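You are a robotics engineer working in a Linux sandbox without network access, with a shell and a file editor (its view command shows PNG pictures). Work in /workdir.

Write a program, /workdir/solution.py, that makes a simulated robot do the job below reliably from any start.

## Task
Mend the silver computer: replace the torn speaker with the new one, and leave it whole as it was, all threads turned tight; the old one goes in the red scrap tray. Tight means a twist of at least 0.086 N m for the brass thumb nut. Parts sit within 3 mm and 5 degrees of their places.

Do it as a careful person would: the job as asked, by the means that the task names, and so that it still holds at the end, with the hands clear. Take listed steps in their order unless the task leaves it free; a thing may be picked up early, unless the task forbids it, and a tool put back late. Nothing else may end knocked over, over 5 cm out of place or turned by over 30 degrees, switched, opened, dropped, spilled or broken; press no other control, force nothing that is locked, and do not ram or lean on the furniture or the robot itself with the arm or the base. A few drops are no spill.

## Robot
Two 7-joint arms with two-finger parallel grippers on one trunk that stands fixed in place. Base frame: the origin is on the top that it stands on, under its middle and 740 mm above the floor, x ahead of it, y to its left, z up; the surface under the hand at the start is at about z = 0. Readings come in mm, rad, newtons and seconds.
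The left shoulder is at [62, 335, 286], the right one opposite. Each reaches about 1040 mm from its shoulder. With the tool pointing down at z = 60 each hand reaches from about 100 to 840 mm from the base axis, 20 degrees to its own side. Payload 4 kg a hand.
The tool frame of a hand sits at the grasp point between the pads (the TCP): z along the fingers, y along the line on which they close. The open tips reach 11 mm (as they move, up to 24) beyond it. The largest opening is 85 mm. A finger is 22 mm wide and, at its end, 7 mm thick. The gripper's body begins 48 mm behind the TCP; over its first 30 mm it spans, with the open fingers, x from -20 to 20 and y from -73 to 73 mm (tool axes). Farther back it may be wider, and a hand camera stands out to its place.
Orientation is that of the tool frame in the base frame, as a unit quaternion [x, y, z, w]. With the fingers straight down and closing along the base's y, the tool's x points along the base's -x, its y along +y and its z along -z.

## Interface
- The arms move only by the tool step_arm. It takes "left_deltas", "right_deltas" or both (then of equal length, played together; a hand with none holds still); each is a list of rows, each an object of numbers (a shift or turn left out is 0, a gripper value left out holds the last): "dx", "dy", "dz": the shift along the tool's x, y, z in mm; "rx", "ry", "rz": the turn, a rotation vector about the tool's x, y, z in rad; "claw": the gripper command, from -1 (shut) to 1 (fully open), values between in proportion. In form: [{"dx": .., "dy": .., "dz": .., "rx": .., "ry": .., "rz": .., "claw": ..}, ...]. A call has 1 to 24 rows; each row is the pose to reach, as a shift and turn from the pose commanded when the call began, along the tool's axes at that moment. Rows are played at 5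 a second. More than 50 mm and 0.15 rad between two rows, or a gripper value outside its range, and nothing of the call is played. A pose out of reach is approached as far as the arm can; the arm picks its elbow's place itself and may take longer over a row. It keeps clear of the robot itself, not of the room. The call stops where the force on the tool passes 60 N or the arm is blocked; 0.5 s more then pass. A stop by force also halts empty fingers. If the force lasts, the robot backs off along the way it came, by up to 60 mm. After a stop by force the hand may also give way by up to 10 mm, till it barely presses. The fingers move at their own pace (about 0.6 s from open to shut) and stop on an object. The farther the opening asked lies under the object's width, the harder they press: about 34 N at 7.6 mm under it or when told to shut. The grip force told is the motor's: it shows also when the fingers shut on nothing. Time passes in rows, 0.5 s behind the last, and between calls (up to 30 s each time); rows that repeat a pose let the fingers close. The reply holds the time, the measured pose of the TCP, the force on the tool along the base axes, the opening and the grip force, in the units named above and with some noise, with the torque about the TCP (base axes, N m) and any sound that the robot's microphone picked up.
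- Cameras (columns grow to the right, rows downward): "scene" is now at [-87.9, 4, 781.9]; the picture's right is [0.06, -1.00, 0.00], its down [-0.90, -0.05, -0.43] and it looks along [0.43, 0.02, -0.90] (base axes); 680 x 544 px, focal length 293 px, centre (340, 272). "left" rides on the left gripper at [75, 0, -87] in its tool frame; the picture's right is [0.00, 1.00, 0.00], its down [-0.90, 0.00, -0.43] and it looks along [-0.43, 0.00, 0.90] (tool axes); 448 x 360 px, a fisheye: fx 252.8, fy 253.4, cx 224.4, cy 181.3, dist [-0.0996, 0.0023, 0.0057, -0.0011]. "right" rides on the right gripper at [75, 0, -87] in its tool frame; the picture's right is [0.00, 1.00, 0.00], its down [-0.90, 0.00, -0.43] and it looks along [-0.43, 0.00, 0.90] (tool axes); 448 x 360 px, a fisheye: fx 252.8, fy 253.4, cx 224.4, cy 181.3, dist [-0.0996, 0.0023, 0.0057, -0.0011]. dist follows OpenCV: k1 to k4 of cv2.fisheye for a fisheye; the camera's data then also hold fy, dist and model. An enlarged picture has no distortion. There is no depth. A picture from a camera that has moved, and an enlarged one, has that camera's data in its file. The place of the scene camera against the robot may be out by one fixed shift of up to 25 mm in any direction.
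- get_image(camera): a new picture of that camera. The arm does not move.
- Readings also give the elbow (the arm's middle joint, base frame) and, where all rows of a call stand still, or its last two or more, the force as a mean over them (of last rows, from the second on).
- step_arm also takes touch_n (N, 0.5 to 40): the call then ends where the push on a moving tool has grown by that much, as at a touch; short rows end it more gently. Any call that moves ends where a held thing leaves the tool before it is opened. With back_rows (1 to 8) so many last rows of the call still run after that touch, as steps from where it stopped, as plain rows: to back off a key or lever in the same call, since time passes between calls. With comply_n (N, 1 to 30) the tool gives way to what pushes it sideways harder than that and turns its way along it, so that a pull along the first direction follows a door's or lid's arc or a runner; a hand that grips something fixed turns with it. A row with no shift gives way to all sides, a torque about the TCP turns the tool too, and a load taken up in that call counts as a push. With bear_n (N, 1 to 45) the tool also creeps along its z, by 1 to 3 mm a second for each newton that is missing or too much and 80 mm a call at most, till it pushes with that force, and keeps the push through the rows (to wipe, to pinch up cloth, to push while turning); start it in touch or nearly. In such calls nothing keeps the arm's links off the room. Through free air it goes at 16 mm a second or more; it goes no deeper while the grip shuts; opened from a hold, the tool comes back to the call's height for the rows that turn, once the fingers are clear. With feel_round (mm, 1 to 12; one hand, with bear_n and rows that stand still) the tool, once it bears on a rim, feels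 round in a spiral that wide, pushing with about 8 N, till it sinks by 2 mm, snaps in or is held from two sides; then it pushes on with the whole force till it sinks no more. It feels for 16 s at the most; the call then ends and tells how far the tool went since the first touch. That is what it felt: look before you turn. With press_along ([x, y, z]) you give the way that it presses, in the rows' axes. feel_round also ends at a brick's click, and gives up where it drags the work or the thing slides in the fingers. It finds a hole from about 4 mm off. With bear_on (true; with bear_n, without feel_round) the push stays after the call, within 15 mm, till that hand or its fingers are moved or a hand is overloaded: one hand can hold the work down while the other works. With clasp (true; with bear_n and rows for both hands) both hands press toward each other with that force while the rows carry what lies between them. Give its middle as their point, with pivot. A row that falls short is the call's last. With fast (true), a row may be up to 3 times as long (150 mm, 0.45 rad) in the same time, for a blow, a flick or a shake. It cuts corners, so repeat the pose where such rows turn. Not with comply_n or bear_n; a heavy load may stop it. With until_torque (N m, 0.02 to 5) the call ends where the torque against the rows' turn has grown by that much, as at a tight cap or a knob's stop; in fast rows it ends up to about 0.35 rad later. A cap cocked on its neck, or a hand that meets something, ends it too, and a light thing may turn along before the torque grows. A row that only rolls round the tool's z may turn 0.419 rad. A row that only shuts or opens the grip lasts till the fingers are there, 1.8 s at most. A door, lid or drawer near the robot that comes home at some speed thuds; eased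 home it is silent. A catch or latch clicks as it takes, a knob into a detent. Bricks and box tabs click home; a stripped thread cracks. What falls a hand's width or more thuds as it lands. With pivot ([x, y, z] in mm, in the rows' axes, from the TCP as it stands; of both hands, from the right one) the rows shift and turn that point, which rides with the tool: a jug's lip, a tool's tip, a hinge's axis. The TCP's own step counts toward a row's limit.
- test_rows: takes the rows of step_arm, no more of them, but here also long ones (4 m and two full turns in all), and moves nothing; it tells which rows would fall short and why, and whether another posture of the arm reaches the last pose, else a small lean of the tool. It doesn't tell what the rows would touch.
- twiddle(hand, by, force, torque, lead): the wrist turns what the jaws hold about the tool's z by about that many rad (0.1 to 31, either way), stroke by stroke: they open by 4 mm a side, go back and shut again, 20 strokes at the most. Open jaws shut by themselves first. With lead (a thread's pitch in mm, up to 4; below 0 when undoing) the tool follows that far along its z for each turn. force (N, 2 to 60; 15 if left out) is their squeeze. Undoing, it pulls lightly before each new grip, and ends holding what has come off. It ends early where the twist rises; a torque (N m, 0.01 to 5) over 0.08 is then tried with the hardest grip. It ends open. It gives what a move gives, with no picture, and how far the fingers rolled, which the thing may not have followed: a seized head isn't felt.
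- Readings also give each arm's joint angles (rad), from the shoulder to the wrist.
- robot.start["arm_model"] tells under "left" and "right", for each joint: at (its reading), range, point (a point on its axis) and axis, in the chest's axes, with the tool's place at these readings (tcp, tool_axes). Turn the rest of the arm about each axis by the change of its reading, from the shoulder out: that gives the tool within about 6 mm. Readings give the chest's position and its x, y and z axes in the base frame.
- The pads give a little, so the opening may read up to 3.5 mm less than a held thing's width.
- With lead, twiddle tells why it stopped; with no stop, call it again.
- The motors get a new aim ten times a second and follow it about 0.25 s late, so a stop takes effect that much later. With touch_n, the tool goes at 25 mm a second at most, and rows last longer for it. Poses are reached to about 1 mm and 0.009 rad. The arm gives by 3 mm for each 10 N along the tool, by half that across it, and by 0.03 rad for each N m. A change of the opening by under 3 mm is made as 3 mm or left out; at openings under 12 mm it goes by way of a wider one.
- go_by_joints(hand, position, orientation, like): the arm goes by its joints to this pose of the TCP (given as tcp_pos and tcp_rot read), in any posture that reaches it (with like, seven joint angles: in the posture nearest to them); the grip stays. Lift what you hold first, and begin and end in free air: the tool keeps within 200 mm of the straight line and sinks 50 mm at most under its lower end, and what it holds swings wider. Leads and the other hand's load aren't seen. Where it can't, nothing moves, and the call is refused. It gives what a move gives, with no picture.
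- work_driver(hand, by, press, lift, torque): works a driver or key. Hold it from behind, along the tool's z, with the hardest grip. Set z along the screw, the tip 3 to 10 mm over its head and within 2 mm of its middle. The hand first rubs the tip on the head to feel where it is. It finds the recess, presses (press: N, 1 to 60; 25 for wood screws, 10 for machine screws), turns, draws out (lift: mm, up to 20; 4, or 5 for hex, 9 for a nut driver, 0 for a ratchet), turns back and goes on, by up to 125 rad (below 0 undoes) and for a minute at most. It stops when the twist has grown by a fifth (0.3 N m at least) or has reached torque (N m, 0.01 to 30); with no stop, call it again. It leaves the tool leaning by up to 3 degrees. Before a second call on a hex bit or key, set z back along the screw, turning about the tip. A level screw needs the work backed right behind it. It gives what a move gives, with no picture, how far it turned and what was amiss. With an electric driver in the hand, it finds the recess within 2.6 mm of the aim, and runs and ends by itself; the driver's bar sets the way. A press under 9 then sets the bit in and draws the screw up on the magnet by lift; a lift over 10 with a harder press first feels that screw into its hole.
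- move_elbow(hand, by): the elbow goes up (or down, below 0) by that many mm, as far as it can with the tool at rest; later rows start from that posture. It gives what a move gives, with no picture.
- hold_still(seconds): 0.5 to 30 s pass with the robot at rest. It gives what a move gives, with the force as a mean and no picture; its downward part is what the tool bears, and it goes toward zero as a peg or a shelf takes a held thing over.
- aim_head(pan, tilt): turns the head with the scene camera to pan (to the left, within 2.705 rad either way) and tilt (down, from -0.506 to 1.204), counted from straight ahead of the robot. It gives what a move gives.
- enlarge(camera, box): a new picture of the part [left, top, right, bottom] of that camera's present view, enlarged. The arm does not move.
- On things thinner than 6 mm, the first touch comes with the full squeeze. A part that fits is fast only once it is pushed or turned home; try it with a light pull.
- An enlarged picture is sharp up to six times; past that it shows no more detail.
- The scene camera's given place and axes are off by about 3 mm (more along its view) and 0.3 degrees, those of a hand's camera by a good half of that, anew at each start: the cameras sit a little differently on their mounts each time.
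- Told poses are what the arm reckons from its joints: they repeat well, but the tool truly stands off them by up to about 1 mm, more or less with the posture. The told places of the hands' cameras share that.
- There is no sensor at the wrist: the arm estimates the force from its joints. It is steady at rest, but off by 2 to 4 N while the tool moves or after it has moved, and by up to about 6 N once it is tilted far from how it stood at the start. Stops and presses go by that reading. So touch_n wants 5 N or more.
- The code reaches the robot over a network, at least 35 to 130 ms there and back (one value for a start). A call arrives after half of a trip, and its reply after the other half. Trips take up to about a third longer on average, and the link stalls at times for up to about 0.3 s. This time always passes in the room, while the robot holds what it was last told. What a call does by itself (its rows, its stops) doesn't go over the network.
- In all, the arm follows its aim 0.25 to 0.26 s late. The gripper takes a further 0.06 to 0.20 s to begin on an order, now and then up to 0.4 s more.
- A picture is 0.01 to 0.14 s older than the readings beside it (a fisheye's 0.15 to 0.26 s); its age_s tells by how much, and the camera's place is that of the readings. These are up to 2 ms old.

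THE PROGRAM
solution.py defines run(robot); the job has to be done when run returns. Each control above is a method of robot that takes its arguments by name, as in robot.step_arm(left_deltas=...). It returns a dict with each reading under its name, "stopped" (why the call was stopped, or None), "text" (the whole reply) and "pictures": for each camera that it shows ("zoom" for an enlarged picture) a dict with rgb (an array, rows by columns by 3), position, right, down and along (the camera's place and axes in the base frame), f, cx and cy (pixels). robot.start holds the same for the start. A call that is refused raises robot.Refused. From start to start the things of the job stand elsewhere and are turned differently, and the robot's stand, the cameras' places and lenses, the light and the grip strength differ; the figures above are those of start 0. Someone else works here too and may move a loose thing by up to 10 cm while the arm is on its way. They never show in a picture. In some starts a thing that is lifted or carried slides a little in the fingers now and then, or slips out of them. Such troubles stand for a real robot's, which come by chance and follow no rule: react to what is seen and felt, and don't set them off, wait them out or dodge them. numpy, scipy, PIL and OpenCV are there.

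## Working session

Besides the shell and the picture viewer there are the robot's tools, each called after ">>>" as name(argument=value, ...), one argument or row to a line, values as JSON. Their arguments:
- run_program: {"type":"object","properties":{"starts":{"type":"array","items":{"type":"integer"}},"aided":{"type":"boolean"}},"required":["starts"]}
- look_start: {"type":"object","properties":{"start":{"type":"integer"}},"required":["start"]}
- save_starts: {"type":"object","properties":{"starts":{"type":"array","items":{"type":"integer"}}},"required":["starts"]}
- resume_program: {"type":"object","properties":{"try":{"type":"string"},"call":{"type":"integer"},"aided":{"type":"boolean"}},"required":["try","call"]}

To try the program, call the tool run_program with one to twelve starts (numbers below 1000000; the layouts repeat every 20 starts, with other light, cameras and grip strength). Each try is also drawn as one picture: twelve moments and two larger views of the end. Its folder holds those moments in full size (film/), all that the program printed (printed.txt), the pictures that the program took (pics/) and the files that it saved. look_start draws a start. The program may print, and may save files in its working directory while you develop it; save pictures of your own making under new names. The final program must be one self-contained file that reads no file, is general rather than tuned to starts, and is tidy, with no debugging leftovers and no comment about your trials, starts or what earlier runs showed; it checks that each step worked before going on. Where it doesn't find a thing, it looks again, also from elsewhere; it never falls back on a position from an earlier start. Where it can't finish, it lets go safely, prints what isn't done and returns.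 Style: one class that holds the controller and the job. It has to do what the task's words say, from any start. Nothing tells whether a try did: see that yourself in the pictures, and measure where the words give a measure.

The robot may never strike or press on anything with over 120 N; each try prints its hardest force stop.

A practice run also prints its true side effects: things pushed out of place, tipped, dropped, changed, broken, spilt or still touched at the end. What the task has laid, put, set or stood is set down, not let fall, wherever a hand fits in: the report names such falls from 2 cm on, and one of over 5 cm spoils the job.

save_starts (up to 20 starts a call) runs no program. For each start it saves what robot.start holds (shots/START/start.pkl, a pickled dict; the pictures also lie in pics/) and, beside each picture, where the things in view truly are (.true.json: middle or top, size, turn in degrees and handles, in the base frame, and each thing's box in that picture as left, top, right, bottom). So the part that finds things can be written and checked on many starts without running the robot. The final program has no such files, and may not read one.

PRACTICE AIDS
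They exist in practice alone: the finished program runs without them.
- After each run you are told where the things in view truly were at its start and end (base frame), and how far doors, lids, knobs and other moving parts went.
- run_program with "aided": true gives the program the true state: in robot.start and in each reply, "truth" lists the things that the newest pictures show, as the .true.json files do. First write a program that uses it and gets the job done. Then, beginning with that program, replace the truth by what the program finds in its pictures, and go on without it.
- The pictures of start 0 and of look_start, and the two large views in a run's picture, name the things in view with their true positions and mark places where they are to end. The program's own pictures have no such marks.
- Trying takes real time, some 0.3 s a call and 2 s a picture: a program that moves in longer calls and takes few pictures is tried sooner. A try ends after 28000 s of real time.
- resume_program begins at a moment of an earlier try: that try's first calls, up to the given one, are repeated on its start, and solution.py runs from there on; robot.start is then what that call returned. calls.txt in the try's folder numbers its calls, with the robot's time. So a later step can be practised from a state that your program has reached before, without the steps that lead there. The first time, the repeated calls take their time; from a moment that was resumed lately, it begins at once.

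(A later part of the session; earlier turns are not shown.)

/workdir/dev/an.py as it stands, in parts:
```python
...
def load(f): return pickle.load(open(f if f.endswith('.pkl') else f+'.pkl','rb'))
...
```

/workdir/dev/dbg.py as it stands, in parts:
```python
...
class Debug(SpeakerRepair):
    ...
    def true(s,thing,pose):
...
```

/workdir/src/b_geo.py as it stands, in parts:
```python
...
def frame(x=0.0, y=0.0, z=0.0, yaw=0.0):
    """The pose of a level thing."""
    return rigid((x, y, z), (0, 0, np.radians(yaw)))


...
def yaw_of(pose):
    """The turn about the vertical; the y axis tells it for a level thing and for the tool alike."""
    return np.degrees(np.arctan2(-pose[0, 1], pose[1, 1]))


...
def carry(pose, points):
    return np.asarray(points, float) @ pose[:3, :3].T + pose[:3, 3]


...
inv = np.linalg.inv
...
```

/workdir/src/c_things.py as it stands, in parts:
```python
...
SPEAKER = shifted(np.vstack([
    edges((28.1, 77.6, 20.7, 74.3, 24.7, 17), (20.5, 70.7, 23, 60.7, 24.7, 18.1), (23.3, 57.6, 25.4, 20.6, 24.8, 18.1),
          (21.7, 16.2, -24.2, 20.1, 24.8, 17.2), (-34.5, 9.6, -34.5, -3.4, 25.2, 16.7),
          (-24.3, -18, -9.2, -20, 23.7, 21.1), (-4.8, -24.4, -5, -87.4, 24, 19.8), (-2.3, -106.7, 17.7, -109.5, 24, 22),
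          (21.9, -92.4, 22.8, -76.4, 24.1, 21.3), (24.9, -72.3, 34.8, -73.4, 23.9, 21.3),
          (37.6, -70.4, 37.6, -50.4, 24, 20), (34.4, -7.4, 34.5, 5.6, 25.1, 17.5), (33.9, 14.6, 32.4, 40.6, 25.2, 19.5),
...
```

View /workdir/start0/pics/000_scene.png

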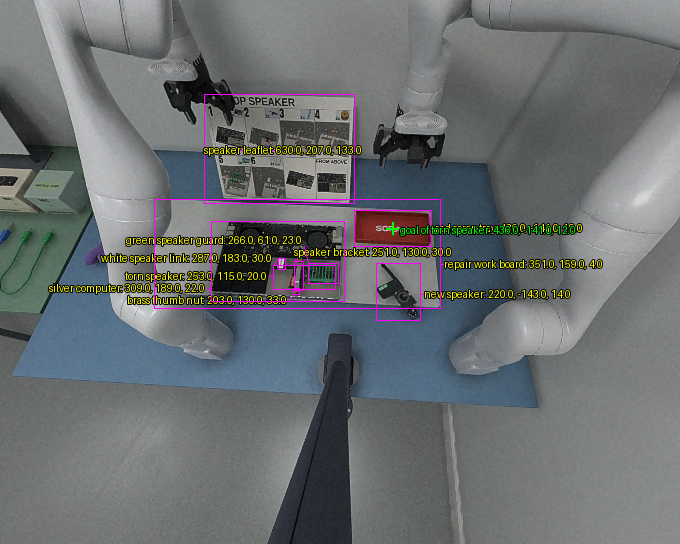

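```bash
cd /workdir; ls runs runs/*021* | head -60; cat dev/lg.sh dev/lf.sh dev/tk.py; cat dev/t6.py; nproc
```

```text
runs:
002_start0
003_start0
004_start0
005_start0
006_start0
007_start0
008_start0
009_start0
010_start1
010_start18
010_start2
010_start3
010_start4
010_start5
011_start0
012_start0
013_start0
014_start18
015_start0
016_start0
016_start1
016_start2
016_start3
017_start2
018_start0
018_start1
018_start15
018_start18
018_start4
018_start7
019_start0
019_start1
019_start18
019_start4
019_start5
019_start6
019_start8
019_start9
020_start18
021_start1
021_start18
021_start4
021_start5
021_start6
021_start8

runs/021_start1:
calls.txt
film
film.png
fits.pkl
log.txt
pics
printed.txt
solution.py
v000.pkl
v001.pkl
v002.pkl
v003.pkl
#!/bin/bash
# lg.sh run from to : log without the moves
awk -v a=${2:-0} -v b=${3:-9999} '$1>=a && $1<=b' /workdir/runs/$1/log.txt | grep -v "^ *[0-9]* *[0-9.]*     [sm]" | sed 's/TRUE ([^)]*)//; s/ *\([0-9]*\) *[0-9.]* /\1 /' | cut -c1-${4:-140}
#!/bin/bash
# lf.sh run from to : the full log
awk -v a=${2:-0} -v b=${3:-9999} '$1>=a && $1<=b' /workdir/runs/$1/log.txt | sed 's/ *\([0-9]*\) *[0-9.]* */\1 /; s/step_ right_d=/R/; s/step_ left_de=/L/; s/stopped in row \([0-9]*\) ([a-z]* hand)/S\1/; s/ J[-0-9,]*//' | cut -c1-${4:-170}
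import sys,pickle,glob,json,time
from PIL import Image
def source(*names): return ''.join(open(f'/workdir/src/{n}.py').read() for n in names)
exec(source('a_head','b_geo','c_things','d_vis','e_job'))
NOM=np.eye(4); NOM[:3,:3]=Rotation.from_matrix(np.array([[0,1,0],[-.9023,0,-.4312],[-.4312,0,.9023]]).T).as_matrix(); NOM[:3,3]=[75,0,-87.3]
def loadv(f,mount=None,hand='right'):
    p=pickle.load(open('/workdir/runs/'+f+'.pkl','rb')); tool=camera_of(p)@inv(NOM)
    if mount is None: mount=rigid((-1.6,1.55,0))@NOM
    v=make_view(p,tool@mount,tool,p['readings'][hand+'_opening']); v.name=f; return v
def draw(v,items,k=2,mask=True):
    im=cv2.resize(v.picture['rgb'],None,fx=k,fy=k,interpolation=cv2.INTER_CUBIC); im=(255*(im/255.)**0.7).astype(np.uint8)
    if mask:
        c,_=cv2.findContours(cv2.resize(v.hidden,None,fx=k,fy=k,interpolation=0),cv2.RETR_LIST,cv2.CHAIN_APPROX_SIMPLE); cv2.drawContours(im,c,-1,(255,0,255),1)
    for shape,pose in items:
        e=measure(v,shape,pose,0.6); uv=(project(v,e.points)+.5)*k
        for i,(u,w) in enumerate(uv):
            if e.in_sight[i]: cv2.circle(im,(int(u),int(w)),1,(0,255,255) if e.found[i] and abs(e.gap[i])<0.1+1.5*e.noise[i] else (255,40,0),-1)
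    cv2.putText(im,getattr(v,'name',''),(4,12),0,0.45,(255,255,0),1)
    return im
def tile(ims, cols, out='/workdir/pics/m1.png'):
    w=max(i.shape[1] for i in ims); h=max(i.shape[0] for i in ims)
    W=np.zeros((h*((len(ims)+cols-1)//cols),w*cols,3),np.uint8)
    for k,i in enumerate(ims): W[(k//cols)*h:(k//cols)*h+i.shape[0],(k%cols)*w:(k%cols)*w+i.shape[1]]=i
    Image.fromarray(W).save(out)
def fmt(p): return f'({p[0,3]:.2f},{p[1,3]:.2f},{p[2,3]:.2f} yaw {yaw_of(p):.2f} tilt {tilt_of(p):.2f})'
def lv(run,n):
    p=pickle.load(open(f'/workdir/runs/{run}/v{n:03d}.pkl','rb')); v=make_view(p['picture'],p['camera'],p['tool'],p['opening']); v.truth=p['truth']; v.name=f'{run} v{n}'; return v
def fits(run):
    out=[]; f=open(f'/workdir/runs/{run}/fits.pkl','rb')
    while True:
        try: out.append(pickle.load(f))
        except EOFError: return out
class R0: start=pickle.load(open('/workdir/shots/6/start.pkl','rb'))
def job(): return SpeakerRepair(R0)
exec(open('/workdir/dev/tk.py').read())
J=job(); rng=np.random.default_rng(0)
T={t.name:t for t in [J.computer,J.tray,*J.parts]}
FREE=(3,3,3,0.002,0.002,0.03)
cases=[]
for run in ('021_start18','021_start1','021_start8','021_start5','019_start0','019_start9'):
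    for f in fits(run):
        if f['kind']=='spot' and f['fit'] and f['fit']['match']>0.68 and f['name']!='scrap tray' and not f['load']: cases.append((run,f))
print(len(cases)); cases=[cases[i] for i in rng.permutation(len(cases))[:70]]
variants={'1.0x3':(1.0,3),'1.5x5':(1.5,5),'2.0x5':(2.0,5),'1.5x8':(1.5,8)}
res={k:[] for k in variants}; tm={k:0 for k in variants}
for run,f in cases:
    v=lv(run,f['n']); th=T[f['name']]
    for q in J.parts: J.mark(q,q.name in f['seated'])
    true=f['fit']['pose']
    for rep in range(2):
        prior=frame(*rng.uniform(-6,6,2),rng.uniform(-3.5,3.5))@true@frame(yaw=rng.uniform(-2,2))
        for k,(step,count) in variants.items():
            t=time.time()
            ps=search(v,th,prior,14,min(th.spin,6),step,count)
            r=max([refine([v],th.shape,p,FREE,1.5*step+0.5) for p in ps],key=lambda r:r.match*np.sqrt(r.seen))
            tm[k]+=time.time()-t
            ok=r.match>f['fit']['match']-0.1 and apart(r.pose,true)<2.5
            res[k].append(ok)
            if not ok and k=='1.5x5': print(run,f['n'],f['name'],round(f['fit']['seen'],2),round(f['fit']['match'],2),round(r.match,2),np.round(r.pose[:3,3]-true[:3,3],1))
for k in res: print(k,np.mean(res[k]),tm[k]/len(res[k]))
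2
```

```bash
cd /workdir; for r in 021_start1 021_start5 021_start6 021_start8 021_start18 021_start4; do echo "== $r"; uniq -c runs/$r/printed.txt | cut -c1-150 | head -14; done; grep -n "=====" runs/021_start8/log.txt | cut -c1-90
```

```text
== 021_start1
      2 Trouble: the guard does not come away.
      1 Trouble: the new speaker is not where it was.
      1 Trouble: the link does not sit in its seat.
      1 Trouble: the link does not come away.
     10 Trouble: row 9 steps farther than a row can; nothing moved.
      1 Not done: fit the link.
      1 calls 453 real 1287
== 021_start5
      2 Trouble: the guard does not come away.
      1 Trouble: the link does not sit in its seat.
      1 Trouble: the link does not go into its seat.
      1 Trouble: the link does not sit in its seat.
      1 Trouble: the link does not come away.
      2 Trouble: the fingers met something on the way to the link.
      1 Trouble: the link is not where it was.
      1 Trouble: the fingers met something on the way to the link.
      1 Trouble: the link does not come away.
      4 Trouble: the right hand did not get where it was to go.
      1 Not done: fit the link.
      1 calls 487 real 1398
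== 021_start6
      1 Trouble: the far thumb nut slipped out of the fingers.
      1 Trouble: the fingers met something on the way to the far thumb nut.
      7 Trouble: the thread of the far thumb nut does not catch.
      1 Trouble: the far thumb nut is not where it was.
      4 Trouble: the thread of the far thumb nut does not catch.
      1 Not done: fit the far thumb nut; tighten the far thumb nut; fit the guard; fit the link.
      1 calls 668 real 2585
== 021_start8
      1 Trouble: the bracket does not go into its seat.
      1 The speaker is replaced.
      1 calls 386 real 1238
== 021_start18
      1 Trouble: the computer is not where it was.
     11 Trouble: the new speaker is not where it was.
      1 The speaker is replaced.
      1 calls 543 real 1598
== 021_start4
      1 Trouble: the new speaker is not where it was.
      2 Trouble: the right hand was stopped on its way.
      1 Trouble: the hand is caught.
      1 Trouble: the link does not go into its seat.
      9 Trouble: the right hand was stopped on its way.
      1 Not done: fit the link.
      1 calls 381 real 1182
1:   0    0.0 ===== survey real 0
37:  31   46.2 ===== take_off link real 52
56:  46   74.6 ===== take_off guard real 83
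74:  60  100.7 ===== take_off far thumb nut real 107
127: 109  218.2 ===== take_off near thumb nut real 257
180: 158  334.5 ===== take_off bracket real 395
201: 175  362.9 ===== scrap torn speaker real 421
221: 190  387.2 ===== fit new speaker real 442
266: 224  440.1 ===== fit bracket real 499
338: 275  524.6 ===== fit near thumb nut real 593
372: 303  579.7 ===== tighten near thumb nut real 662
378: 308  734.3 ===== fit far thumb nut real 883
410: 334  783.9 ===== tighten far thumb nut real 943
416: 339  949.2 ===== fit guard real 1148
448: 362  988.6 ===== fit link real 1193
479: 384 1028.9 ===== clear_hands real 1233
```

```bash
cd /workdir; dev/lg.sh 021_start8 0 9999 150 | tail -75
```

```text
237   lower gap 2.2 off [-0.1  0.4]
239   lower gap 2.7 off [ 0.2 -0.6]
241   lower gap 2.2 off [0.4 0.5]
243   lower gap 2.3 off [-0.4 -0.2]
245   lower gap 2.3 off [0.7 0.1]
249 v34 load bracket (593.7,-329.3,46.6 y0.2 t2.3) seen 0.74 match 0.83  tilt 1 ERR 0.5 -0.3 2.6 0.2
249       in hand [-1.7  0.2 -0. ] [ 0.   4.  -0.1]
252   lower gap 5.2 off [-0.   0.6]
255 v35 load bracket (592.5,-379.3,45.7 y0.2 t0.5) seen 0.75 match 0.91  tilt 3 ERR 0.5 -0.3 2.2 0.2
255       in hand [-0.8  0.2  0.2] [-0.   3.4 -0.1]
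257   lower gap 2.4 off [-0.2 -0.3]
260 v36 spot bracket (591.2,-379.3,-0.2 y0.3 t0.0) seen 1.00 match 0.89  tilt 0 ERR -0.8 -0.3 -0.2 0.3
260 !!!!! RuntimeError('the bracket does not go into its seat')
260   hold right (0.0,0.0,26.8 y-180.0 t0.0) 12.8 misses 0
262 v37 spot bracket (591.5,-379.2,-0.4 y0.3 t0.1) seen 1.00 match 0.93  tilt 0 ERR -0.5 -0.2 -0.4 0.3
264   lower gap 0.0 off [ 0.2 -0.1]
270 v38 load bracket (252.2,130.1,46.5 y0.2 t0.5) seen 0.75 match 0.89  tilt 0 ERR -0.8 0.1 -0.5 0.2
270       in hand [-0.4  0.4  0.2] [ 0.   0.6 -0.1]
270 v38 spot computer (251.6,130.2,-0.6 y0.2 t0.1) seen 0.70 match 0.81  tilt 0 ERR -0.4 0.2 -0.6 0.2
272   lower gap 0.9 off [0.3 0.2]
275 v39 spot bracket (252.2,130.2,25.6 y0.0 t0.7) seen 1.00 match 0.92  tilt 0 ERR 0.2 -0.7 -0.4 0.0
275 v39 spot computer (251.9,130.1,-0.7 y0.2 t0.2) seen 0.82 match 0.71  tilt 0 ERR -0.1 0.1 -0.7 0.2
275 ===== fit near thumb nut real 593
275   hold right (0.0,0.0,26.2 y-90.0 t0.0) 14.5 misses 0
278 v40 spot near thumb nut (458.1,-302.0,-0.2 y0.0 t0.0) seen 1.00 match 0.97  tilt 0 ERR 0.1 1.0 -0.2 0.0
280   lower gap 0.2 off [-0.   0.2]
285 v41 load near thumb nut (203.7,130.7,46.5 y0.2 t1.5) seen 0.63 match 0.96  tilt 1 ERR 0.7 0.6 -0.5 -0.0
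285       in hand [-0.8  0.5  0.3] [0.  1.2 0. ]
285 v41 spot computer (252.6,130.6,-0.5 y0.4 t0.2) seen 0.66 match 0.81  tilt 0 ERR 0.6 0.6 -0.5 0.4
287   lower gap 4.7 off [ 0.  -0.4]
303 ===== tighten near thumb nut real 662
304     twidd hand=right by=14 lead=0.7 force=18 torque=0.14 (204.4,129.2,56.2 y76.5 t0.5) F [-0.8, 0.5, -0.2] o 22.0 sw-23 ey-33 J94,44,34,99,-34,47,
305     twidd hand=right by=14 lead=0.7 force=18 torque=0.14 (204.6,129.3,54.7 y174.0 t1.0) F [-0.3, -0.1, -0.4] o 22.0 sw-3 ey-64 J76,41,7,99,-8,40,-
306     twidd hand=right by=14 lead=0.7 force=18 torque=0.14 (205.1,129.5,54.2 y-164.4 t0.7) F [1.1, -0.7, -1.0] o 22.0 sw1 ey-68 J72,41,1,98,-2,40,-5
307     twidd hand=right by=14 lead=0.7 force=18 torque=0.14 (205.2,129.3,54.3 y-167.3 t0.7) F [-0.4, -0.3, -0.5] o 22.0 sw0 ey-67 J73,41,2,98,-3,40,-
308 ===== fit far thumb nut real 883
308   hold right (0.0,0.0,26.2 y-90.0 t0.0) 14.5 misses 0
311 v42 spot far thumb nut (501.7,-302.4,-0.2 y0.4 t0.0) seen 1.00 match 0.97  tilt 0 ERR 0.7 0.6 -0.2 -0.0
313   lower gap 0.2 off [ 0.  -0.4]
319 v43 load far thumb nut (302.4,131.0,43.3 y-0.0 t0.8) seen 0.66 match 0.92  tilt 0 ERR 0.4 0.0 -0.7 -0.0
319       in hand [0.5 0.3 0.4] [ 0.  -0.6 -0. ]
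319 v43 spot computer (252.7,129.5,-0.4 y0.3 t0.2) seen 0.66 match 0.72  tilt 0 ERR 0.7 -0.5 -0.4 0.3
323   lower gap 4.9 off [0.1 0.3]
334 ===== tighten far thumb nut real 943
335     twidd hand=right by=14 lead=0.7 force=18 torque=0.14 (300.9,130.5,56.7 y117.5 t0.7) F [-0.7, -0.5, -0.4] o 22.0 sw-15 ey-37 J75,46,23,90,-22,4
336     twidd hand=right by=14 lead=0.7 force=18 torque=0.14 (301.2,130.3,56.2 y-144.8 t1.0) F [-0.3, -0.6, 0.3] o 22.0 sw5 ey-77 J59,45,-5,89,5,47,-3
337     twidd hand=right by=14 lead=0.7 force=18 torque=0.14 (301.6,130.0,55.9 y-158.5 t0.9) F [-0.4, -0.1, -1.1] o 22.0 sw3 ey-74 J61,45,-2,89,1,47,-
338     twidd hand=right by=14 lead=0.7 force=18 torque=0.14 (301.6,130.0,55.8 y-161.6 t0.9) F [-0.4, -0.4, 1.1] o 22.0 sw2 ey-73 J61,45,-1,89,1,47,-4
339 ===== fit guard real 1148
339   hold right (0.0,20.2,25.8 y-90.0 t0.0) 56.8 misses 0
342 v44 spot guard (586.5,-234.3,-0.0 y0.1 t0.0) seen 1.00 match 0.80  tilt 0 ERR -0.5 -0.3 -0.0 0.1
344   lower gap 0.7 off [-0.1  0.8]
350 v45 load guard (268.9,60.5,44.8 y0.6 t0.8) seen 0.68 match 0.76  tilt 1 ERR 0.9 0.4 0.8 0.6
350       in hand [-0.7  0.4  0.8] [-0.   0.5 -0.1]
350 v45 spot computer (253.2,129.1,-0.3 y0.5 t0.2) seen 0.65 match 0.77  tilt 0 ERR 1.2 -0.9 -0.3 0.5
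352   lower gap 1.5 off [-0.1  0. ]
355 v46 spot guard (268.4,60.4,18.1 y0.3 t0.2) seen 1.00 match 0.79  tilt 0 ERR 0.4 0.4 0.1 0.3
355 v46 spot computer (253.0,129.2,-0.2 y0.5 t0.2) seen 0.85 match 0.66  tilt 0 ERR 1.0 -0.8 -0.2 0.5
358   lower gap 1.8 off [-0.2  0.3]
362 v47 spot guard (268.3,60.5,17.1 y0.5 t0.2) seen 1.00 match 0.85  tilt 0 ERR 0.3 -0.5 0.1 0.5
362 v47 spot computer (252.9,129.1,-0.1 y0.5 t0.3) seen 0.80 match 0.71  tilt 0 ERR 0.9 -0.9 -0.1 0.5
362 ===== fit link real 1193
362   hold right (0.0,0.0,25.5 y-90.0 t0.0) 31.6 misses 0
364 v48 spot link (497.3,-358.0,-0.2 y-0.0 t0.0) seen 1.00 match 1.00  tilt 0 ERR 0.3 1.0 -0.2 -0.0
366   lower gap 0.2 off [-0.1 -0.1]
371 v49 load link (290.2,182.5,45.7 y-0.1 t1.9) seen 0.69 match 0.97  tilt 0 ERR 0.2 0.4 -0.3 -0.1
371       in hand [-1.3 -0.   0.6] [-0.1  1.8  0.1]
371 v49 spot computer (253.0,130.3,-0.1 y0.3 t0.2) seen 0.36 match 0.80  tilt 0 ERR 1.0 0.3 -0.1 0.3
374   lower gap 1.4 off [-0.2  0.1]
377 v50 spot link (288.9,183.4,27.0 y-0.0 t0.5) seen 1.00 match 1.00  tilt 0 ERR -0.1 0.4 -0.0 -0.0
377 v50 spot computer (253.1,130.2,0.1 y0.4 t0.2) seen 0.45 match 0.71  tilt 0 ERR 1.1 0.2 0.1 0.4
380   lower gap 1.1 off [0.1 0.1]
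384 v51 spot link (288.9,183.4,26.3 y1.1 t0.2) seen 1.00 match 1.00  tilt 0 ERR 0.9 0.4 0.3 1.1
384 v51 spot computer (253.2,129.9,0.1 y0.4 t0.2) seen 0.44 match 0.74  tilt 0 ERR 1.2 -0.1 0.1 0.4
384 ===== clear_hands real 1233
```

```bash
cd /workdir; cat > dev/t7.py <<'E'
exec(open('/workdir/dev/tk.py').read())
im=np.full((900,700,3),255,np.uint8)
def P(p): return (int(450-p[1]*0.9+(-150)),int(600-p[0]*1.0-100))
for s in range(20):
    T={}
    for f in glob.glob(f'/workdir/shots/{s}/pics/*true.json')+glob.glob(f'/workdir/shots/{s}/*true.json'):
        d=json.load(open(f)); d=d if isinstance(d,list) else d.get('things',d)
        for t in d: T[t['name']]=t
    c=T['silver computer']; n=T['new speaker']; tr=T['red scrap tray']
    C=frame(*c['centre'][:2],0,c['yaw']+90)@frame(-58,-59,0)
    N=inv(C)@frame(*n['centre'][:2],0,n['yaw']+90); R=inv(C)@frame(*tr['centre'][:2],0,tr['yaw']+90)
    pts=carry(N,SPEAKER[:,:3])
    print(s,np.round(C[:2,3]),round(yaw_of(C),1),'new',np.round(N[:2,3]),round(yaw_of(N)),'x',pts[:,0].min().round(),pts[:,0].max().round(),'y',pts[:,1].min().round(),pts[:,1].max().round(),'tray',np.round(R[:2,3]),round(yaw_of(R)), c['size'], T['repair work board']['size'])
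E
python3 dev/t7.py; grep -l "slipped" runs/*/printed.txt
```

```text
0 [251. 130.] -0.0 new [ -31. -273.] -54 x -106.0 59.0 y -340.0 -229.0 tray [ 185. -271.] 0 [362.0, 240.0, 27.0] [860.0, 330.0, 8.0]
1 [201. 130.] -0.0 new [ -28. -276.] -110 x -121.0 51.0 y -333.0 -242.0 tray [ 185. -271.] 0 [362.0, 240.0, 27.0] [860.0, 330.0, 8.0]
2 [251. 130.] -0.0 new [ -11. -308.] 138 x -92.0 52.0 y -362.0 -229.0 tray [ 185. -271.] 0 [362.0, 240.0, 27.0] [860.0, 330.0, 8.0]
3 [251. 180.] -0.0 new [ -38. -252.] -35 x -93.0 37.0 y -337.0 -189.0 tray [ 185. -271.] 0 [362.0, 240.0, 27.0] [860.0, 330.0, 8.0]
4 [201. 180.] -0.0 new [ -48. -278.] 16 x -90.0 1.0 y -366.0 -181.0 tray [ 185. -271.] 0 [362.0, 240.0, 27.0] [860.0, 330.0, 8.0]
5 [251.  80.] -0.0 new [  -2. -257.] 19 x -44.0 49.0 y -344.0 -161.0 tray [ 185. -271.] 0 [362.0, 240.0, 27.0] [860.0, 330.0, 8.0]
6 [251. 130.] -0.0 new [ -53. -264.] 19 x -95.0 -2.0 y -351.0 -168.0 tray [ 185. -271.] 0 [362.0, 240.0, 27.0] [860.0, 330.0, 8.0]
7 [201. 130.] -0.0 new [ -10. -302.] -160 x -62.0 32.0 y -398.0 -216.0 tray [ 185. -271.] 0 [362.0, 240.0, 27.0] [860.0, 330.0, 8.0]
8 [251. 130.] -0.0 new [ -10. -311.] 79 x -97.0 85.0 y -344.0 -266.0 tray [ 185. -271.] 0 [362.0, 240.0, 27.0] [860.0, 330.0, 8.0]
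9 [251. 130.] -0.0 new [  16. -259.] -9 x -18.0 58.0 y -354.0 -171.0 tray [ 185. -271.] 0 [362.0, 240.0, 27.0] [860.0, 330.0, 8.0]
10 [251. 130.] -0.0 new [ -30. -290.] 73 x -112.0 64.0 y -321.0 -237.0 tray [ 185. -271.] 0 [362.0, 240.0, 27.0] [860.0, 330.0, 8.0]
11 [201. 180.] -0.0 new [  12. -269.] 5 x -26.0 52.0 y -361.0 -174.0 tray [ 185. -271.] 0 [362.0, 240.0, 27.0] [860.0, 330.0, 8.0]
12 [201. 130.] -0.0 new [ -50. -273.] 152 x -117.0 -5.0 y -344.0 -184.0 tray [ 185. -271.] 0 [362.0, 240.0, 27.0] [860.0, 330.0, 8.0]
13 [251. 130.] -0.0 new [ -24. -261.] 139 x -104.0 38.0 y -316.0 -181.0 tray [ 185. -271.] 0 [362.0, 240.0, 27.0] [860.0, 330.0, 8.0]
14 [251. 130.] -0.0 new [ -24. -287.] 47 x -77.0 55.0 y -351.0 -205.0 tray [ 185. -271.] 0 [362.0, 240.0, 27.0] [860.0, 330.0, 8.0]
15 [201.  80.] -0.0 new [  48. -263.] 0 x 12.0 84.0 y -356.0 -170.0 tray [ 185. -271.] 0 [362.0, 240.0, 27.0] [860.0, 330.0, 8.0]
16 [251. 130.] -0.0 new [  -7. -285.] 149 x -77.0 42.0 y -352.0 -197.0 tray [ 185. -271.] 0 [362.0, 240.0, 27.0] [860.0, 330.0, 8.0]
17 [251. 180.] -0.0 new [ -29. -291.] 108 x -125.0 58.0 y -333.0 -240.0 tray [ 185. -271.] 0 [362.0, 240.0, 27.0] [860.0, 330.0, 8.0]
18 [201.  80.] -0.0 new [ -29. -278.] 168 x -75.0 4.0 y -364.0 -184.0 tray [ 185. -271.] 0 [362.0, 240.0, 27.0] [860.0, 330.0, 8.0]
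19 [201.  80.] -0.0 new [  48. -263.] 0 x 12.0 84.0 y -356.0 -170.0 tray [ 185. -271.] 0 [362.0, 240.0, 27.0] [860.0, 330.0, 8.0]
runs/019_start4/printed.txt
runs/019_start5/printed.txt
runs/019_start6/printed.txt
runs/019_start8/printed.txt
runs/021_start6/printed.txt
```

```bash
cd /workdir; for r in 019_start4 019_start5 019_start6 019_start8 021_start6; do echo "== $r"; grep -n -B4 "slipped" runs/$r/log.txt | sed 's/ J[-0-9,]*//; s/step_ right_d=/R/' | cut -c1-210; done
```

```text
== 019_start4
167- 147  334.6     R7 touch_n=12 (200.5,182.8,63.8 y179.8 t0.3) F [0.7, -1.3, -1.6] o 12.8 
168- 148  335.7     R2 touch_n=15 (200.7,182.7,72.7 y179.8 t0.3) F [1.1, -1.0, -0.6] o 12.8 
169- 149  337.3     move_ hand=right by=100 (200.5,182.9,72.7 y179.8 t0.3) F [0.8, -0.5, -0.2] o 12.8 right hand out of reach, approached as far as the arm can: row 1
170- 150  342.1     R22 (539.9,-280.0,72.6 y179.8 t0.0) F [0.2, -0.4, -0.6] o 0.0 stopped in row 22 (right hand): the held thing left the tool; the commanded pose is now the measured one
171: 150  342.1 !!!!! RuntimeError('the bracket slipped out of the fingers')
== 019_start5
214- 184  381.7     R5 touch_n=15 (443.5,-230.9,73.4 y-89.8 t0.4) F [-0.1, 1.3, 0.8] o 42.9 
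215- 185  383.1     R3 (443.9,-232.4,73.5 y-90.4 t2.8) F [-1.3, 0.3, 0.7] o 25.0 stopped in row 3 (right hand): the held thing left the tool; the commanded pose is now the measured one
216- 185  383.1 !!!!! RuntimeError('the right hand did not get where it was to go')
217- 186  384.3     R3 (443.7,-232.5,73.3 y-90.4 t2.8) F [-1.3, 0.4, 0.7] o 0.0 
218: 186  384.3 !!!!! RuntimeError('the torn speaker slipped out of the fingers')
== 019_start6
171- 150  333.5     R7 touch_n=12 (251.8,132.5,63.5 y179.9 t0.3) F [0.7, 1.4, -0.7] o 12.8 
172- 151  334.4     R2 touch_n=15 (251.8,132.4,73.5 y179.9 t0.3) F [0.5, 0.5, -0.3] o 12.8 
173- 152  335.6     move_ hand=right by=100 (252.0,132.1,73.1 y179.9 t0.3) F [-0.3, -0.6, -0.3] o 12.8 right hand out of reach, approached as far as the arm can: row 1
174- 153  338.4     R22 (447.6,-132.4,74.1 y179.9 t0.4) F [0.0, -0.4, 0.2] o 0.0 stopped in row 12 (right hand): the held thing left the tool; the commanded pose is now the measured one
175: 153  338.4 !!!!! RuntimeError('the bracket slipped out of the fingers')
--
330- 280  542.6     R1 (595.6,-326.1,26.9 y180.0 t0.2) F [0.2, -0.5, -0.7] o 13.3 
331- 281  544.4     R6 touch_n=12 (595.7,-325.8,38.8 y180.0 t0.2) F [-0.3, -0.3, -0.5] o 13.3 
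332- 282  546.3     R7 touch_n=15 (595.7,-325.2,73.3 y180.0 t0.2) F [-1.5, -0.6, -0.9] o 12.8 
333- 283  547.8     R22 (510.4,-211.0,72.9 y-180.0 t0.2) F [-0.7, -0.1, -1.1] o 0.0 stopped in row 6 (right hand): the held thing left the tool; the commanded pose is now the measured one
334: 283  547.8 !!!!! RuntimeError('the bracket slipped out of the fingers')
== 019_start8
208- 178  378.1   lower gap 0.2 off [0.2 0.1]
209- 179  379.8     R1 (286.1,-177.1,34.7 y168.4 t0.2) F [0.7, -0.1, 0.2] o 42.9 
210- 180  381.8     R7 touch_n=12 (285.4,-177.2,46.7 y168.4 t0.2) F [-0.2, -1.1, -0.8] o 40.7 
211- 181  382.3     R6 touch_n=15 (285.6,-177.0,47.7 y168.4 t0.2) F [0.0, -1.2, -0.7] o 0.0 stopped in row 1 (right hand): the held thing left the tool; the commanded pose is now the measured one
212: 181  382.3 !!!!! RuntimeError('the new speaker slipped out of the fingers')
--
329- 270  526.2 v36 load bracket (592.2,-332.6,45.3 y-0.2 t0.4) seen 0.77 match 0.94 TRUE (593.0,-331.0,46.0 y-0.0 t0.0) tilt 0 ERR -0.8 -1.6 -0.7 -0.2
330- 270  526.2       in hand [-0.8 -1.4  0.1] [-0.5  0.7  0.1]
331- 271  528.2     R7 touch_n=8 (592.4,-332.0,37.6 y179.9 t0.8) F [-0.3, -0.4, 1.5] o 9.9 
332- 272  528.7     R12 touch_n=6 (592.4,-331.9,38.1 y179.9 t0.7) F [-0.2, -0.4, 1.6] o 0.0 stopped in row 1 (right hand): the held thing left the tool; the commanded pose is now the measured one
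333: 272  528.7 !!!!! RuntimeError('the bracket slipped out of the fingers')
== 021_start6
116- 101  202.1     move_ hand=right by=300 (298.8,130.8,77.7 y30.1 t0.1) F [-0.4, -0.1, 0.0] o 13.9 sw3 ey-84 right hand out of reach, approached as far as the arm can: row 1
117- 102  204.5     R7 (382.0,-48.5,75.1 y-19.3 t0.2) F [-1.4, 0.8, 1.3] o 13.9 sw-5 ey-159 
118- 103  206.4     R6 (454.2,-202.4,74.1 y-61.8 t0.3) F [-0.3, 0.0, 0.8] o 0.0 sw-10 ey-213 stopped in row 6 (right hand): the held thing left the tool; the commanded pose is now the measured one
119- 104  207.6     R1 (454.1,-202.3,74.0 y-61.8 t0.3) F [-0.3, 0.1, 0.9] o 24.0 sw-10 ey-213 
120: 104  207.6 !!!!! RuntimeError('the far thumb nut slipped out of the fingers')
```

```bash
cd /workdir; for r in runs/018* runs/019* runs/020* runs/021*; do echo "== $r: $(uniq -c $r/printed.txt | grep -v calls | cut -c5-70 | sed 's/Trouble: the//' | tr '\n' ';' | cut -c1-330)"; done; grep -n "NOT FOUND" runs/018*/log.txt runs/019*/log.txt runs/021*/log.txt | grep " spot " | sed 's/log.txt//' | cut -c1-190 | awk '!s[$1 $5 $6 $7]++' | head -50
```

```text
== runs/018_start0: 
== runs/018_start1:   2  fingers did not close on the new speaker.;  1  new speaker was not where it had been.;  3  fingers did not close on the new speaker.;  1  new speaker was not where it had been.;  6  fingers did not close on the new speaker.;  1  new speaker was not where it had been.;
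== runs/018_start15: 
== runs/018_start18:  14  fingers did not close on the new speaker.;
== runs/018_start4: 
== runs/018_start7: 
== runs/019_start0:   1  bracket does not go into its seat.;  1  guard was not where it had been.;  1 The speaker is replaced.;
== runs/019_start1:   7  left hand did not get where it was to go.;  1 Not done: fit the new speaker; fit the bracket; fit the near t;
== runs/019_start18:   1  guard does not come away.;  3  bracket does not go into its seat.;  1  near thumb nut does not go into its seat.;  1  right hand did not get where it was to go.;  2  hand is caught.;  1 The speaker is replaced.;
== runs/019_start4:   1  bracket slipped out of the fingers.;  1  bracket was not where it had been.;  1  fingers did not close on the bracket.;  2  torn speaker did not stay where it was put.;  5  torn speaker was not where it had been.;  1 Not done: lay the torn speaker in the scrap tray; fit the new ;
== runs/019_start5:   1  torn speaker did not stay where it was put.;  1  right hand did not get where it was to go.;  1  torn speaker slipped out of the fingers.;  1  torn speaker was not where it had been.;  3  fingers met something on the way to the torn spea;  1 Not done: lay the torn speaker in the scrap tray; fit the new ;
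== runs/019_start6:   1  bracket slipped out of the fingers.;  2  bracket was not where it had been.;  1  fingers did not close on the bracket.;  1  bracket was not where it had been.;  1  fingers did not close on the bracket.;  1  fingers did not close on the new speaker.;  1  bracket slipped out of the fingers.;  1  bracket was not where it had b
== runs/019_start8:   1  new speaker slipped out of the fingers.;  1  bracket does not go into its seat.;  1  bracket slipped out of the fingers.;  1  bracket does not go into its seat.;  1  hand is caught.;  1 The speaker is replaced.;
== runs/019_start9:   1  near thumb nut does not go into its seat.;  1  far thumb nut does not go into its seat.;  1 The speaker is replaced.;
== runs/020_start18: 
== runs/021_start1:   2  guard does not come away.;  1  new speaker is not where it was.;  1  link does not sit in its seat.;  1  link does not come away.; 10 Trouble: row 9 steps farther than a row can; nothing moved.;  1 Not done: fit the link.;
== runs/021_start18:   1  computer is not where it was.; 11  new speaker is not where it was.;  1 The speaker is replaced.;
== runs/021_start4:   1  new speaker is not where it was.;  2  right hand was stopped on its way.;  1  hand is caught.;  1  link does not go into its seat.;  9  right hand was stopped on its way.;  1 Not done: fit the link.;
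== runs/021_start5:   2  guard does not come away.;  1  link does not sit in its seat.;  1  link does not go into its seat.;  1  link does not sit in its seat.;  1  link does not come away.;  2  fingers met something on the way to the link.;  1  link is not where it was.;  1  fingers met something on the way to the link.;  1  link does not come awa
== runs/021_start6:   1  far thumb nut slipped out of the fingers.;  1  fingers met something on the way to the far thumb;  7  thread of the far thumb nut does not catch.;  1  far thumb nut is not where it was.;  4  thread of the far thumb nut does not catch.;  1 Not done: fit the far thumb nut; tighten the far thumb nut; fi;
== runs/021_start8:   1  bracket does not go into its seat.;  1 The speaker is replaced.;
runs/018_start1/:43:  34   64.5 v6 spot new speaker NOT FOUND TRUE (173.0,-146.0,8.0 y-84.0 t0.0) tilt 0 ERR -0.8 -3.0 3.4 -23.9
runs/018_start1/:78:  62  104.1 v11 spot new speaker NOT FOUND TRUE (171.0,-145.0,8.0 y-58.0 t0.0) tilt 0 ERR 0.8 -3.4 5.5 -12.0
runs/018_start1/:145: 115  184.6 v19 spot new speaker NOT FOUND TRUE (199.0,-178.0,8.0 y-26.0 t0.0) tilt 0 ERR -7.5 3.5 3.4 -13.6
runs/019_start0/:431: 362  870.9 v41 spot guard NOT FOUND TRUE (595.0,-184.0,0.0 y-3.0 t0.0) tilt 0 ERR -9.9 -49.0 0.0 3.2
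runs/019_start4/:174: 153  344.2 v18 spot bracket NOT FOUND TRUE (540.0,-280.0,0.0 y-0.0 t0.0) tilt 0 ERR -1.2 0.0 8.0 -0.2
runs/019_start4/:230: 198  418.7 v27 spot torn speaker NOT FOUND TRUE (378.0,-25.0,3.0 y1.0 t0.0) tilt 10 ERR 1.9 -0.5 9.8 -1.2
runs/019_start4/:254: 217  443.8 v31 spot torn speaker NOT FOUND TRUE (378.0,-15.0,3.0 y1.0 t0.0) tilt 10 ERR 2.2 -0.6 10.1 -1.2
runs/019_start4/:260: 222  448.7 v33 spot torn speaker NOT FOUND TRUE (378.0,-15.0,3.0 y1.0 t0.0) tilt 10 ERR -0.4 0.3 12.3 -1.3
runs/019_start4/:266: 227  453.6 v35 spot torn speaker NOT FOUND TRUE (378.0,-15.0,3.0 y1.0 t0.0) tilt 10 ERR -0.3 0.1 11.8 -1.2
runs/019_start4/:272: 232  458.5 v37 spot torn speaker NOT FOUND TRUE (378.0,-15.0,3.0 y1.0 t0.0) tilt 10 ERR -0.3 0.2 11.8 -1.3
runs/019_start4/:278: 237  463.4 v39 spot torn speaker NOT FOUND TRUE (378.0,-15.0,3.0 y1.0 t0.0) tilt 10 ERR -0.3 0.3 12.2 -1.3
runs/019_start4/:284: 242  468.4 v41 spot torn speaker NOT FOUND TRUE (378.0,-15.0,3.0 y1.0 t0.0) tilt 10 ERR -0.4 0.2 12.0 -1.3
runs/019_start5/:202: 174  367.3 v22 spot torn speaker NOT FOUND TRUE (430.0,-188.0,12.0 y1.0 t0.0) tilt 0 ERR 1.7 -0.7 -5.8 -0.9
runs/019_start5/:221: 189  386.4 v25 spot torn speaker NOT FOUND TRUE (437.0,-190.0,12.0 y13.0 t0.0) tilt 0 ERR -6.0 0.7 -5.8 -12.9
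runs/019_start6/:178: 156  340.7 v18 spot bracket NOT FOUND TRUE (417.0,-88.0,12.0 y-0.0 t0.0) tilt 10 ERR 29.8 -44.2 -4.0 -0.1
runs/019_start6/:184: 161  349.2 v20 spot bracket NOT FOUND TRUE (422.0,-88.0,12.0 y-1.0 t0.0) tilt 10 ERR 16.9 -169.2 -3.0 0.9
runs/019_start6/:201: 175  371.2 v24 spot bracket NOT FOUND TRUE (429.0,-88.0,12.0 y-0.0 t0.0) tilt 10 ERR 0.8 3.5 -3.4 -2.2
runs/019_start6/:337: 286  549.9 v45 spot bracket NOT FOUND TRUE (539.0,-251.0,9.0 y176.0 t0.0) tilt 12 ERR -29.1 39.9 -9.0 4.0
runs/021_start1/:267: 229  465.4 v35 spot new speaker NOT FOUND TRUE (173.0,-146.0,8.0 y-110.0 t0.0) tilt 0 ERR -0.7 0.0 -2.5 -0.4
runs/021_start18/:15:  14   22.4 v2 spot computer NOT FOUND TRUE (201.0,80.0,0.0 y-0.0 t0.0) tilt 0 ERR -1.3 2.4 0.0 -0.3
runs/021_start18/:244: 211  417.9 v30 spot new speaker NOT FOUND TRUE (171.0,-198.0,8.0 y168.0 t0.0) tilt 0 ERR 0.4 4.0 0.0 -1.0
runs/021_start18/:261: 226  448.2 v34 spot new speaker NOT FOUND TRUE (171.0,-198.0,8.0 y168.0 t0.0) tilt 0 ERR 0.3 4.2 0.0 -1.0
runs/021_start18/:277: 240  476.9 v38 spot new speaker NOT FOUND TRUE (171.0,-198.0,8.0 y168.0 t0.0) tilt 0 ERR 0.3 4.3 0.0 -1.0
runs/021_start18/:293: 254  506.8 v42 spot new speaker NOT FOUND TRUE (171.0,-198.0,8.0 y168.0 t0.0) tilt 0 ERR 0.3 4.3 0.0 -0.9
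runs/021_start18/:309: 268  536.3 v46 spot new speaker NOT FOUND TRUE (171.0,-198.0,8.0 y168.0 t0.0) tilt 0 ERR 0.3 4.1 0.0 -0.9
runs/021_start18/:325: 282  565.7 v50 spot new speaker NOT FOUND TRUE (171.0,-198.0,8.0 y168.0 t0.0) tilt 0 ERR 0.2 4.4 0.0 -1.0
runs/021_start18/:341: 296  594.5 v54 spot new speaker NOT FOUND TRUE (171.0,-198.0,8.0 y168.0 t0.0) tilt 0 ERR 0.4 4.3 0.0 -0.9
runs/021_start18/:357: 310  623.5 v58 spot new speaker NOT FOUND TRUE (171.0,-198.0,8.0 y168.0 t0.0) tilt 0 ERR -0.2 3.9 0.0 -0.9
runs/021_start18/:373: 324  652.4 v62 spot new speaker NOT FOUND TRUE (171.0,-198.0,8.0 y168.0 t0.0) tilt 0 ERR 0.5 4.2 0.0 -1.0
runs/021_start18/:390: 339  682.5 v66 spot new speaker NOT FOUND TRUE (171.0,-198.0,8.0 y168.0 t0.0) tilt 0 ERR 0.5 4.4 0.0 -1.0
runs/021_start18/:406: 353  711.5 v70 spot new speaker NOT FOUND TRUE (171.0,-198.0,8.0 y168.0 t0.0) tilt 0 ERR 0.3 4.2 0.0 -1.0
runs/021_start4/:227: 195  402.8 v27 spot new speaker NOT FOUND TRUE (246.0,-65.0,8.0 y19.0 t0.0) tilt 0 ERR -93.0 -33.0 0.0 -3.1
runs/021_start5/:570: 456 1045.0 v67 spot link NOT FOUND TRUE (287.0,133.0,26.0 y-0.0 t0.0) tilt 0 ERR -1.1 -2.4 1.7 3.9
runs/021_start6/:653: 536 1280.6 v54 spot far thumb nut NOT FOUND TRUE (502.0,-286.0,0.0 y23.0 t0.0) tilt 180 ERR -0.8 -17.7 -0.5 -0.0
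```

```bash
cd /workdir; for r in 021_start8 021_start4; do echo == $r; awk '$1>=58 && $1<=112' runs/$r/log.txt | grep " sw" | sed -E 's/^ *([0-9]+) +[0-9.]+ +([a-z_]+).*\(([-0-9.]+),([-0-9.]+),([-0-9.]+) y([-0-9.]+) t[0-9.]+\).* (sw[-0-9]+) (ey[-0-9]+) (J[-0-9,]+).*/\1 \2 \3 \4 y\6 \7 \8 \9/' | awk '{k=$5 $6; if(k!=p) print; p=k}' | head -34; done
```

```text
== 021_start8
58 step_ 586.7 -214.2 y-89.9 sw-0 ey-262 J13,50,1,86,-1,45,78
61 step_ 298.3 129.8 y-89.8 sw-2 ey-74 J65,43,4,90,-3,47,30
64 step_ 299.7 130.7 y-89.8 sw-1 ey-66 J64,45,3,90,-3,45,30
65 step_ 300.1 131.0 y69.9 sw-56 ey43 J97,62,68,91,-61,70,-127
66 step_ 298.8 130.5 y70.0 sw-56 ey43 J98,62,68,92,-61,70,-127
67 step_ 298.9 130.0 y30.3 sw55 ey-149 J30,64,-64,89,61,68,103
68 step_ 299.1 130.2 y30.5 sw55 ey-149 J30,64,-64,89,61,68,104
69 step_ 300.0 130.1 y29.9 sw55 ey-149 J30,64,-64,89,60,68,103
70 step_ 299.9 130.8 y70.0 sw-54 ey39 J97,61,66,92,-59,68,-127
71 step_ 299.1 130.8 y69.9 sw-54 ey38 J97,61,66,92,-59,68,-127
72 step_ 299.1 130.4 y30.1 sw46 ey-142 J33,59,-56,89,53,62,108
73 step_ 299.2 130.5 y30.5 sw46 ey-142 J33,59,-56,89,53,62,108
74 step_ 299.1 130.4 y30.0 sw46 ey-142 J33,59,-55,89,53,62,108
75 step_ 299.6 130.7 y70.0 sw-43 ey19 J93,55,55,92,-50,61,-133
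76 step_ 299.0 130.8 y70.2 sw-43 ey19 J93,55,55,91,-50,61,-133
77 step_ 299.5 130.2 y30.0 sw46 ey-142 J33,59,-56,89,53,62,108
78 step_ 299.6 130.2 y30.3 sw46 ey-142 J33,59,-56,89,53,62,108
80 step_ 299.7 131.0 y69.5 sw-43 ey18 J93,55,55,91,-50,61,-134
81 step_ 299.2 130.7 y70.2 sw-42 ey18 J93,55,55,92,-50,61,-133
82 step_ 299.3 130.4 y30.3 sw49 ey-145 J32,60,-59,89,56,64,106
85 step_ 299.7 130.7 y69.8 sw-46 ey24 J94,57,58,91,-53,63,-132
86 step_ 299.3 130.6 y69.9 sw-46 ey24 J94,57,58,91,-53,63,-132
87 step_ 299.5 130.2 y30.2 sw48 ey-143 J33,59,-57,88,54,63,107
88 step_ 299.5 130.3 y30.2 sw47 ey-144 J33,59,-57,88,54,63,107
90 step_ 299.4 130.7 y70.1 sw-54 ey38 J97,61,66,92,-59,69,-127
92 step_ 299.3 130.1 y30.3 sw46 ey-143 J33,59,-56,89,53,62,108
93 step_ 299.4 130.1 y30.1 sw46 ey-143 J33,59,-56,89,53,62,108
95 step_ 299.8 130.2 y70.0 sw-62 ey51 J99,65,73,92,-65,74,-125
96 step_ 299.3 130.4 y70.0 sw-61 ey51 J99,65,73,92,-65,74,-125
97 step_ 299.7 130.1 y30.3 sw45 ey-143 J33,58,-54,89,51,61,109
98 step_ 300.2 130.4 y30.1 sw45 ey-144 J33,57,-54,89,51,61,109
100 move_ 299.7 130.1 y30.0 sw12 ey-101 J53,44,-15,89,14,49,137
101 step_ 382.9 -48.7 y-19.3 sw3 ey-186 J39,34,-3,108,3,38,116
102 step_ 454.8 -201.9 y-61.8 sw-3 ey-246 J23,33,7,111,-6,36,106
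== 021_start4
58 step_ 535.5 -166.2 y-90.3 sw8 ey-277 J12,42,-11,93,10,46,62
60 step_ 249.1 179.4 y-90.1 sw7 ey-59 J65,46,-8,83,7,51,15
64 step_ 249.7 179.8 y69.9 sw-57 ey43 J103,64,68,86,-61,72,-137
65 step_ 249.3 180.0 y69.9 sw-56 ey43 J103,64,67,86,-61,72,-137
66 step_ 250.4 179.6 y30.5 sw56 ey-96 J39,65,-64,83,60,70,100
67 step_ 250.3 179.6 y29.9 sw56 ey-96 J39,65,-63,83,60,69,99
69 step_ 250.2 180.3 y69.9 sw-53 ey38 J102,62,65,86,-58,70,-138
70 step_ 249.4 180.3 y70.0 sw-53 ey38 J102,62,64,86,-58,69,-138
71 step_ 250.4 180.0 y30.3 sw53 ey-95 J40,63,-61,83,58,68,101
74 step_ 249.4 180.3 y69.6 sw-50 ey34 J101,61,62,86,-56,68,-140
75 step_ 249.1 179.7 y70.3 sw-50 ey34 J101,60,61,86,-56,68,-139
76 step_ 249.8 179.7 y30.2 sw50 ey-94 J41,62,-58,83,55,66,102
79 step_ 250.0 179.8 y70.2 sw-65 ey52 J105,68,75,86,-66,77,-134
80 step_ 249.5 180.0 y70.2 sw-64 ey52 J105,68,75,86,-66,77,-134
81 step_ 250.3 179.9 y30.3 sw53 ey-96 J40,63,-61,83,58,68,101
84 step_ 249.5 179.8 y69.8 sw-49 ey31 J100,59,60,86,-54,67,-141
85 step_ 249.3 180.0 y69.9 sw-48 ey31 J100,59,60,86,-54,67,-140
86 step_ 250.1 179.7 y30.0 sw57 ey-98 J39,66,-65,83,61,71,99
89 step_ 249.3 179.8 y70.0 sw-63 ey49 J104,67,73,86,-65,76,-135
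91 step_ 249.9 179.7 y30.1 sw43 ey-91 J43,59,-52,83,49,62,105
92 step_ 250.1 179.6 y30.0 sw43 ey-91 J43,59,-52,83,49,62,105
94 step_ 250.4 179.0 y70.0 sw-58 ey43 J103,64,69,86,-61,73,-136
96 step_ 250.1 180.0 y30.2 sw48 ey-95 J41,61,-56,83,54,65,103
97 step_ 249.8 179.6 y29.9 sw48 ey-97 J41,60,-57,83,53,65,103
99 move_ 249.9 179.8 y30.0 sw9 ey-64 J63,46,-11,83,10,52,133
100 step_ 333.0 0.0 y-19.5 sw0 ey-150 J51,34,1,108,-1,38,111
101 step_ 403.4 -153.4 y-61.8 sw-5 ey-210 J35,31,11,116,-11,34,102
102 step_ 450.6 -255.5 y-90.2 sw-10 ey-242 J24,32,19,115,-17,36,96
104 step_ 449.6 -255.9 y-90.2 sw-9 ey-238 J23,37,16,116,-19,30,97
105 step_ 449.7 -256.2 y-90.2 sw-10 ey-233 J23,39,17,116,-21,28,99
109 step_ 153.5 180.1 y-90.3 sw-15 ey-35 J93,44,23,90,-21,50,28
```

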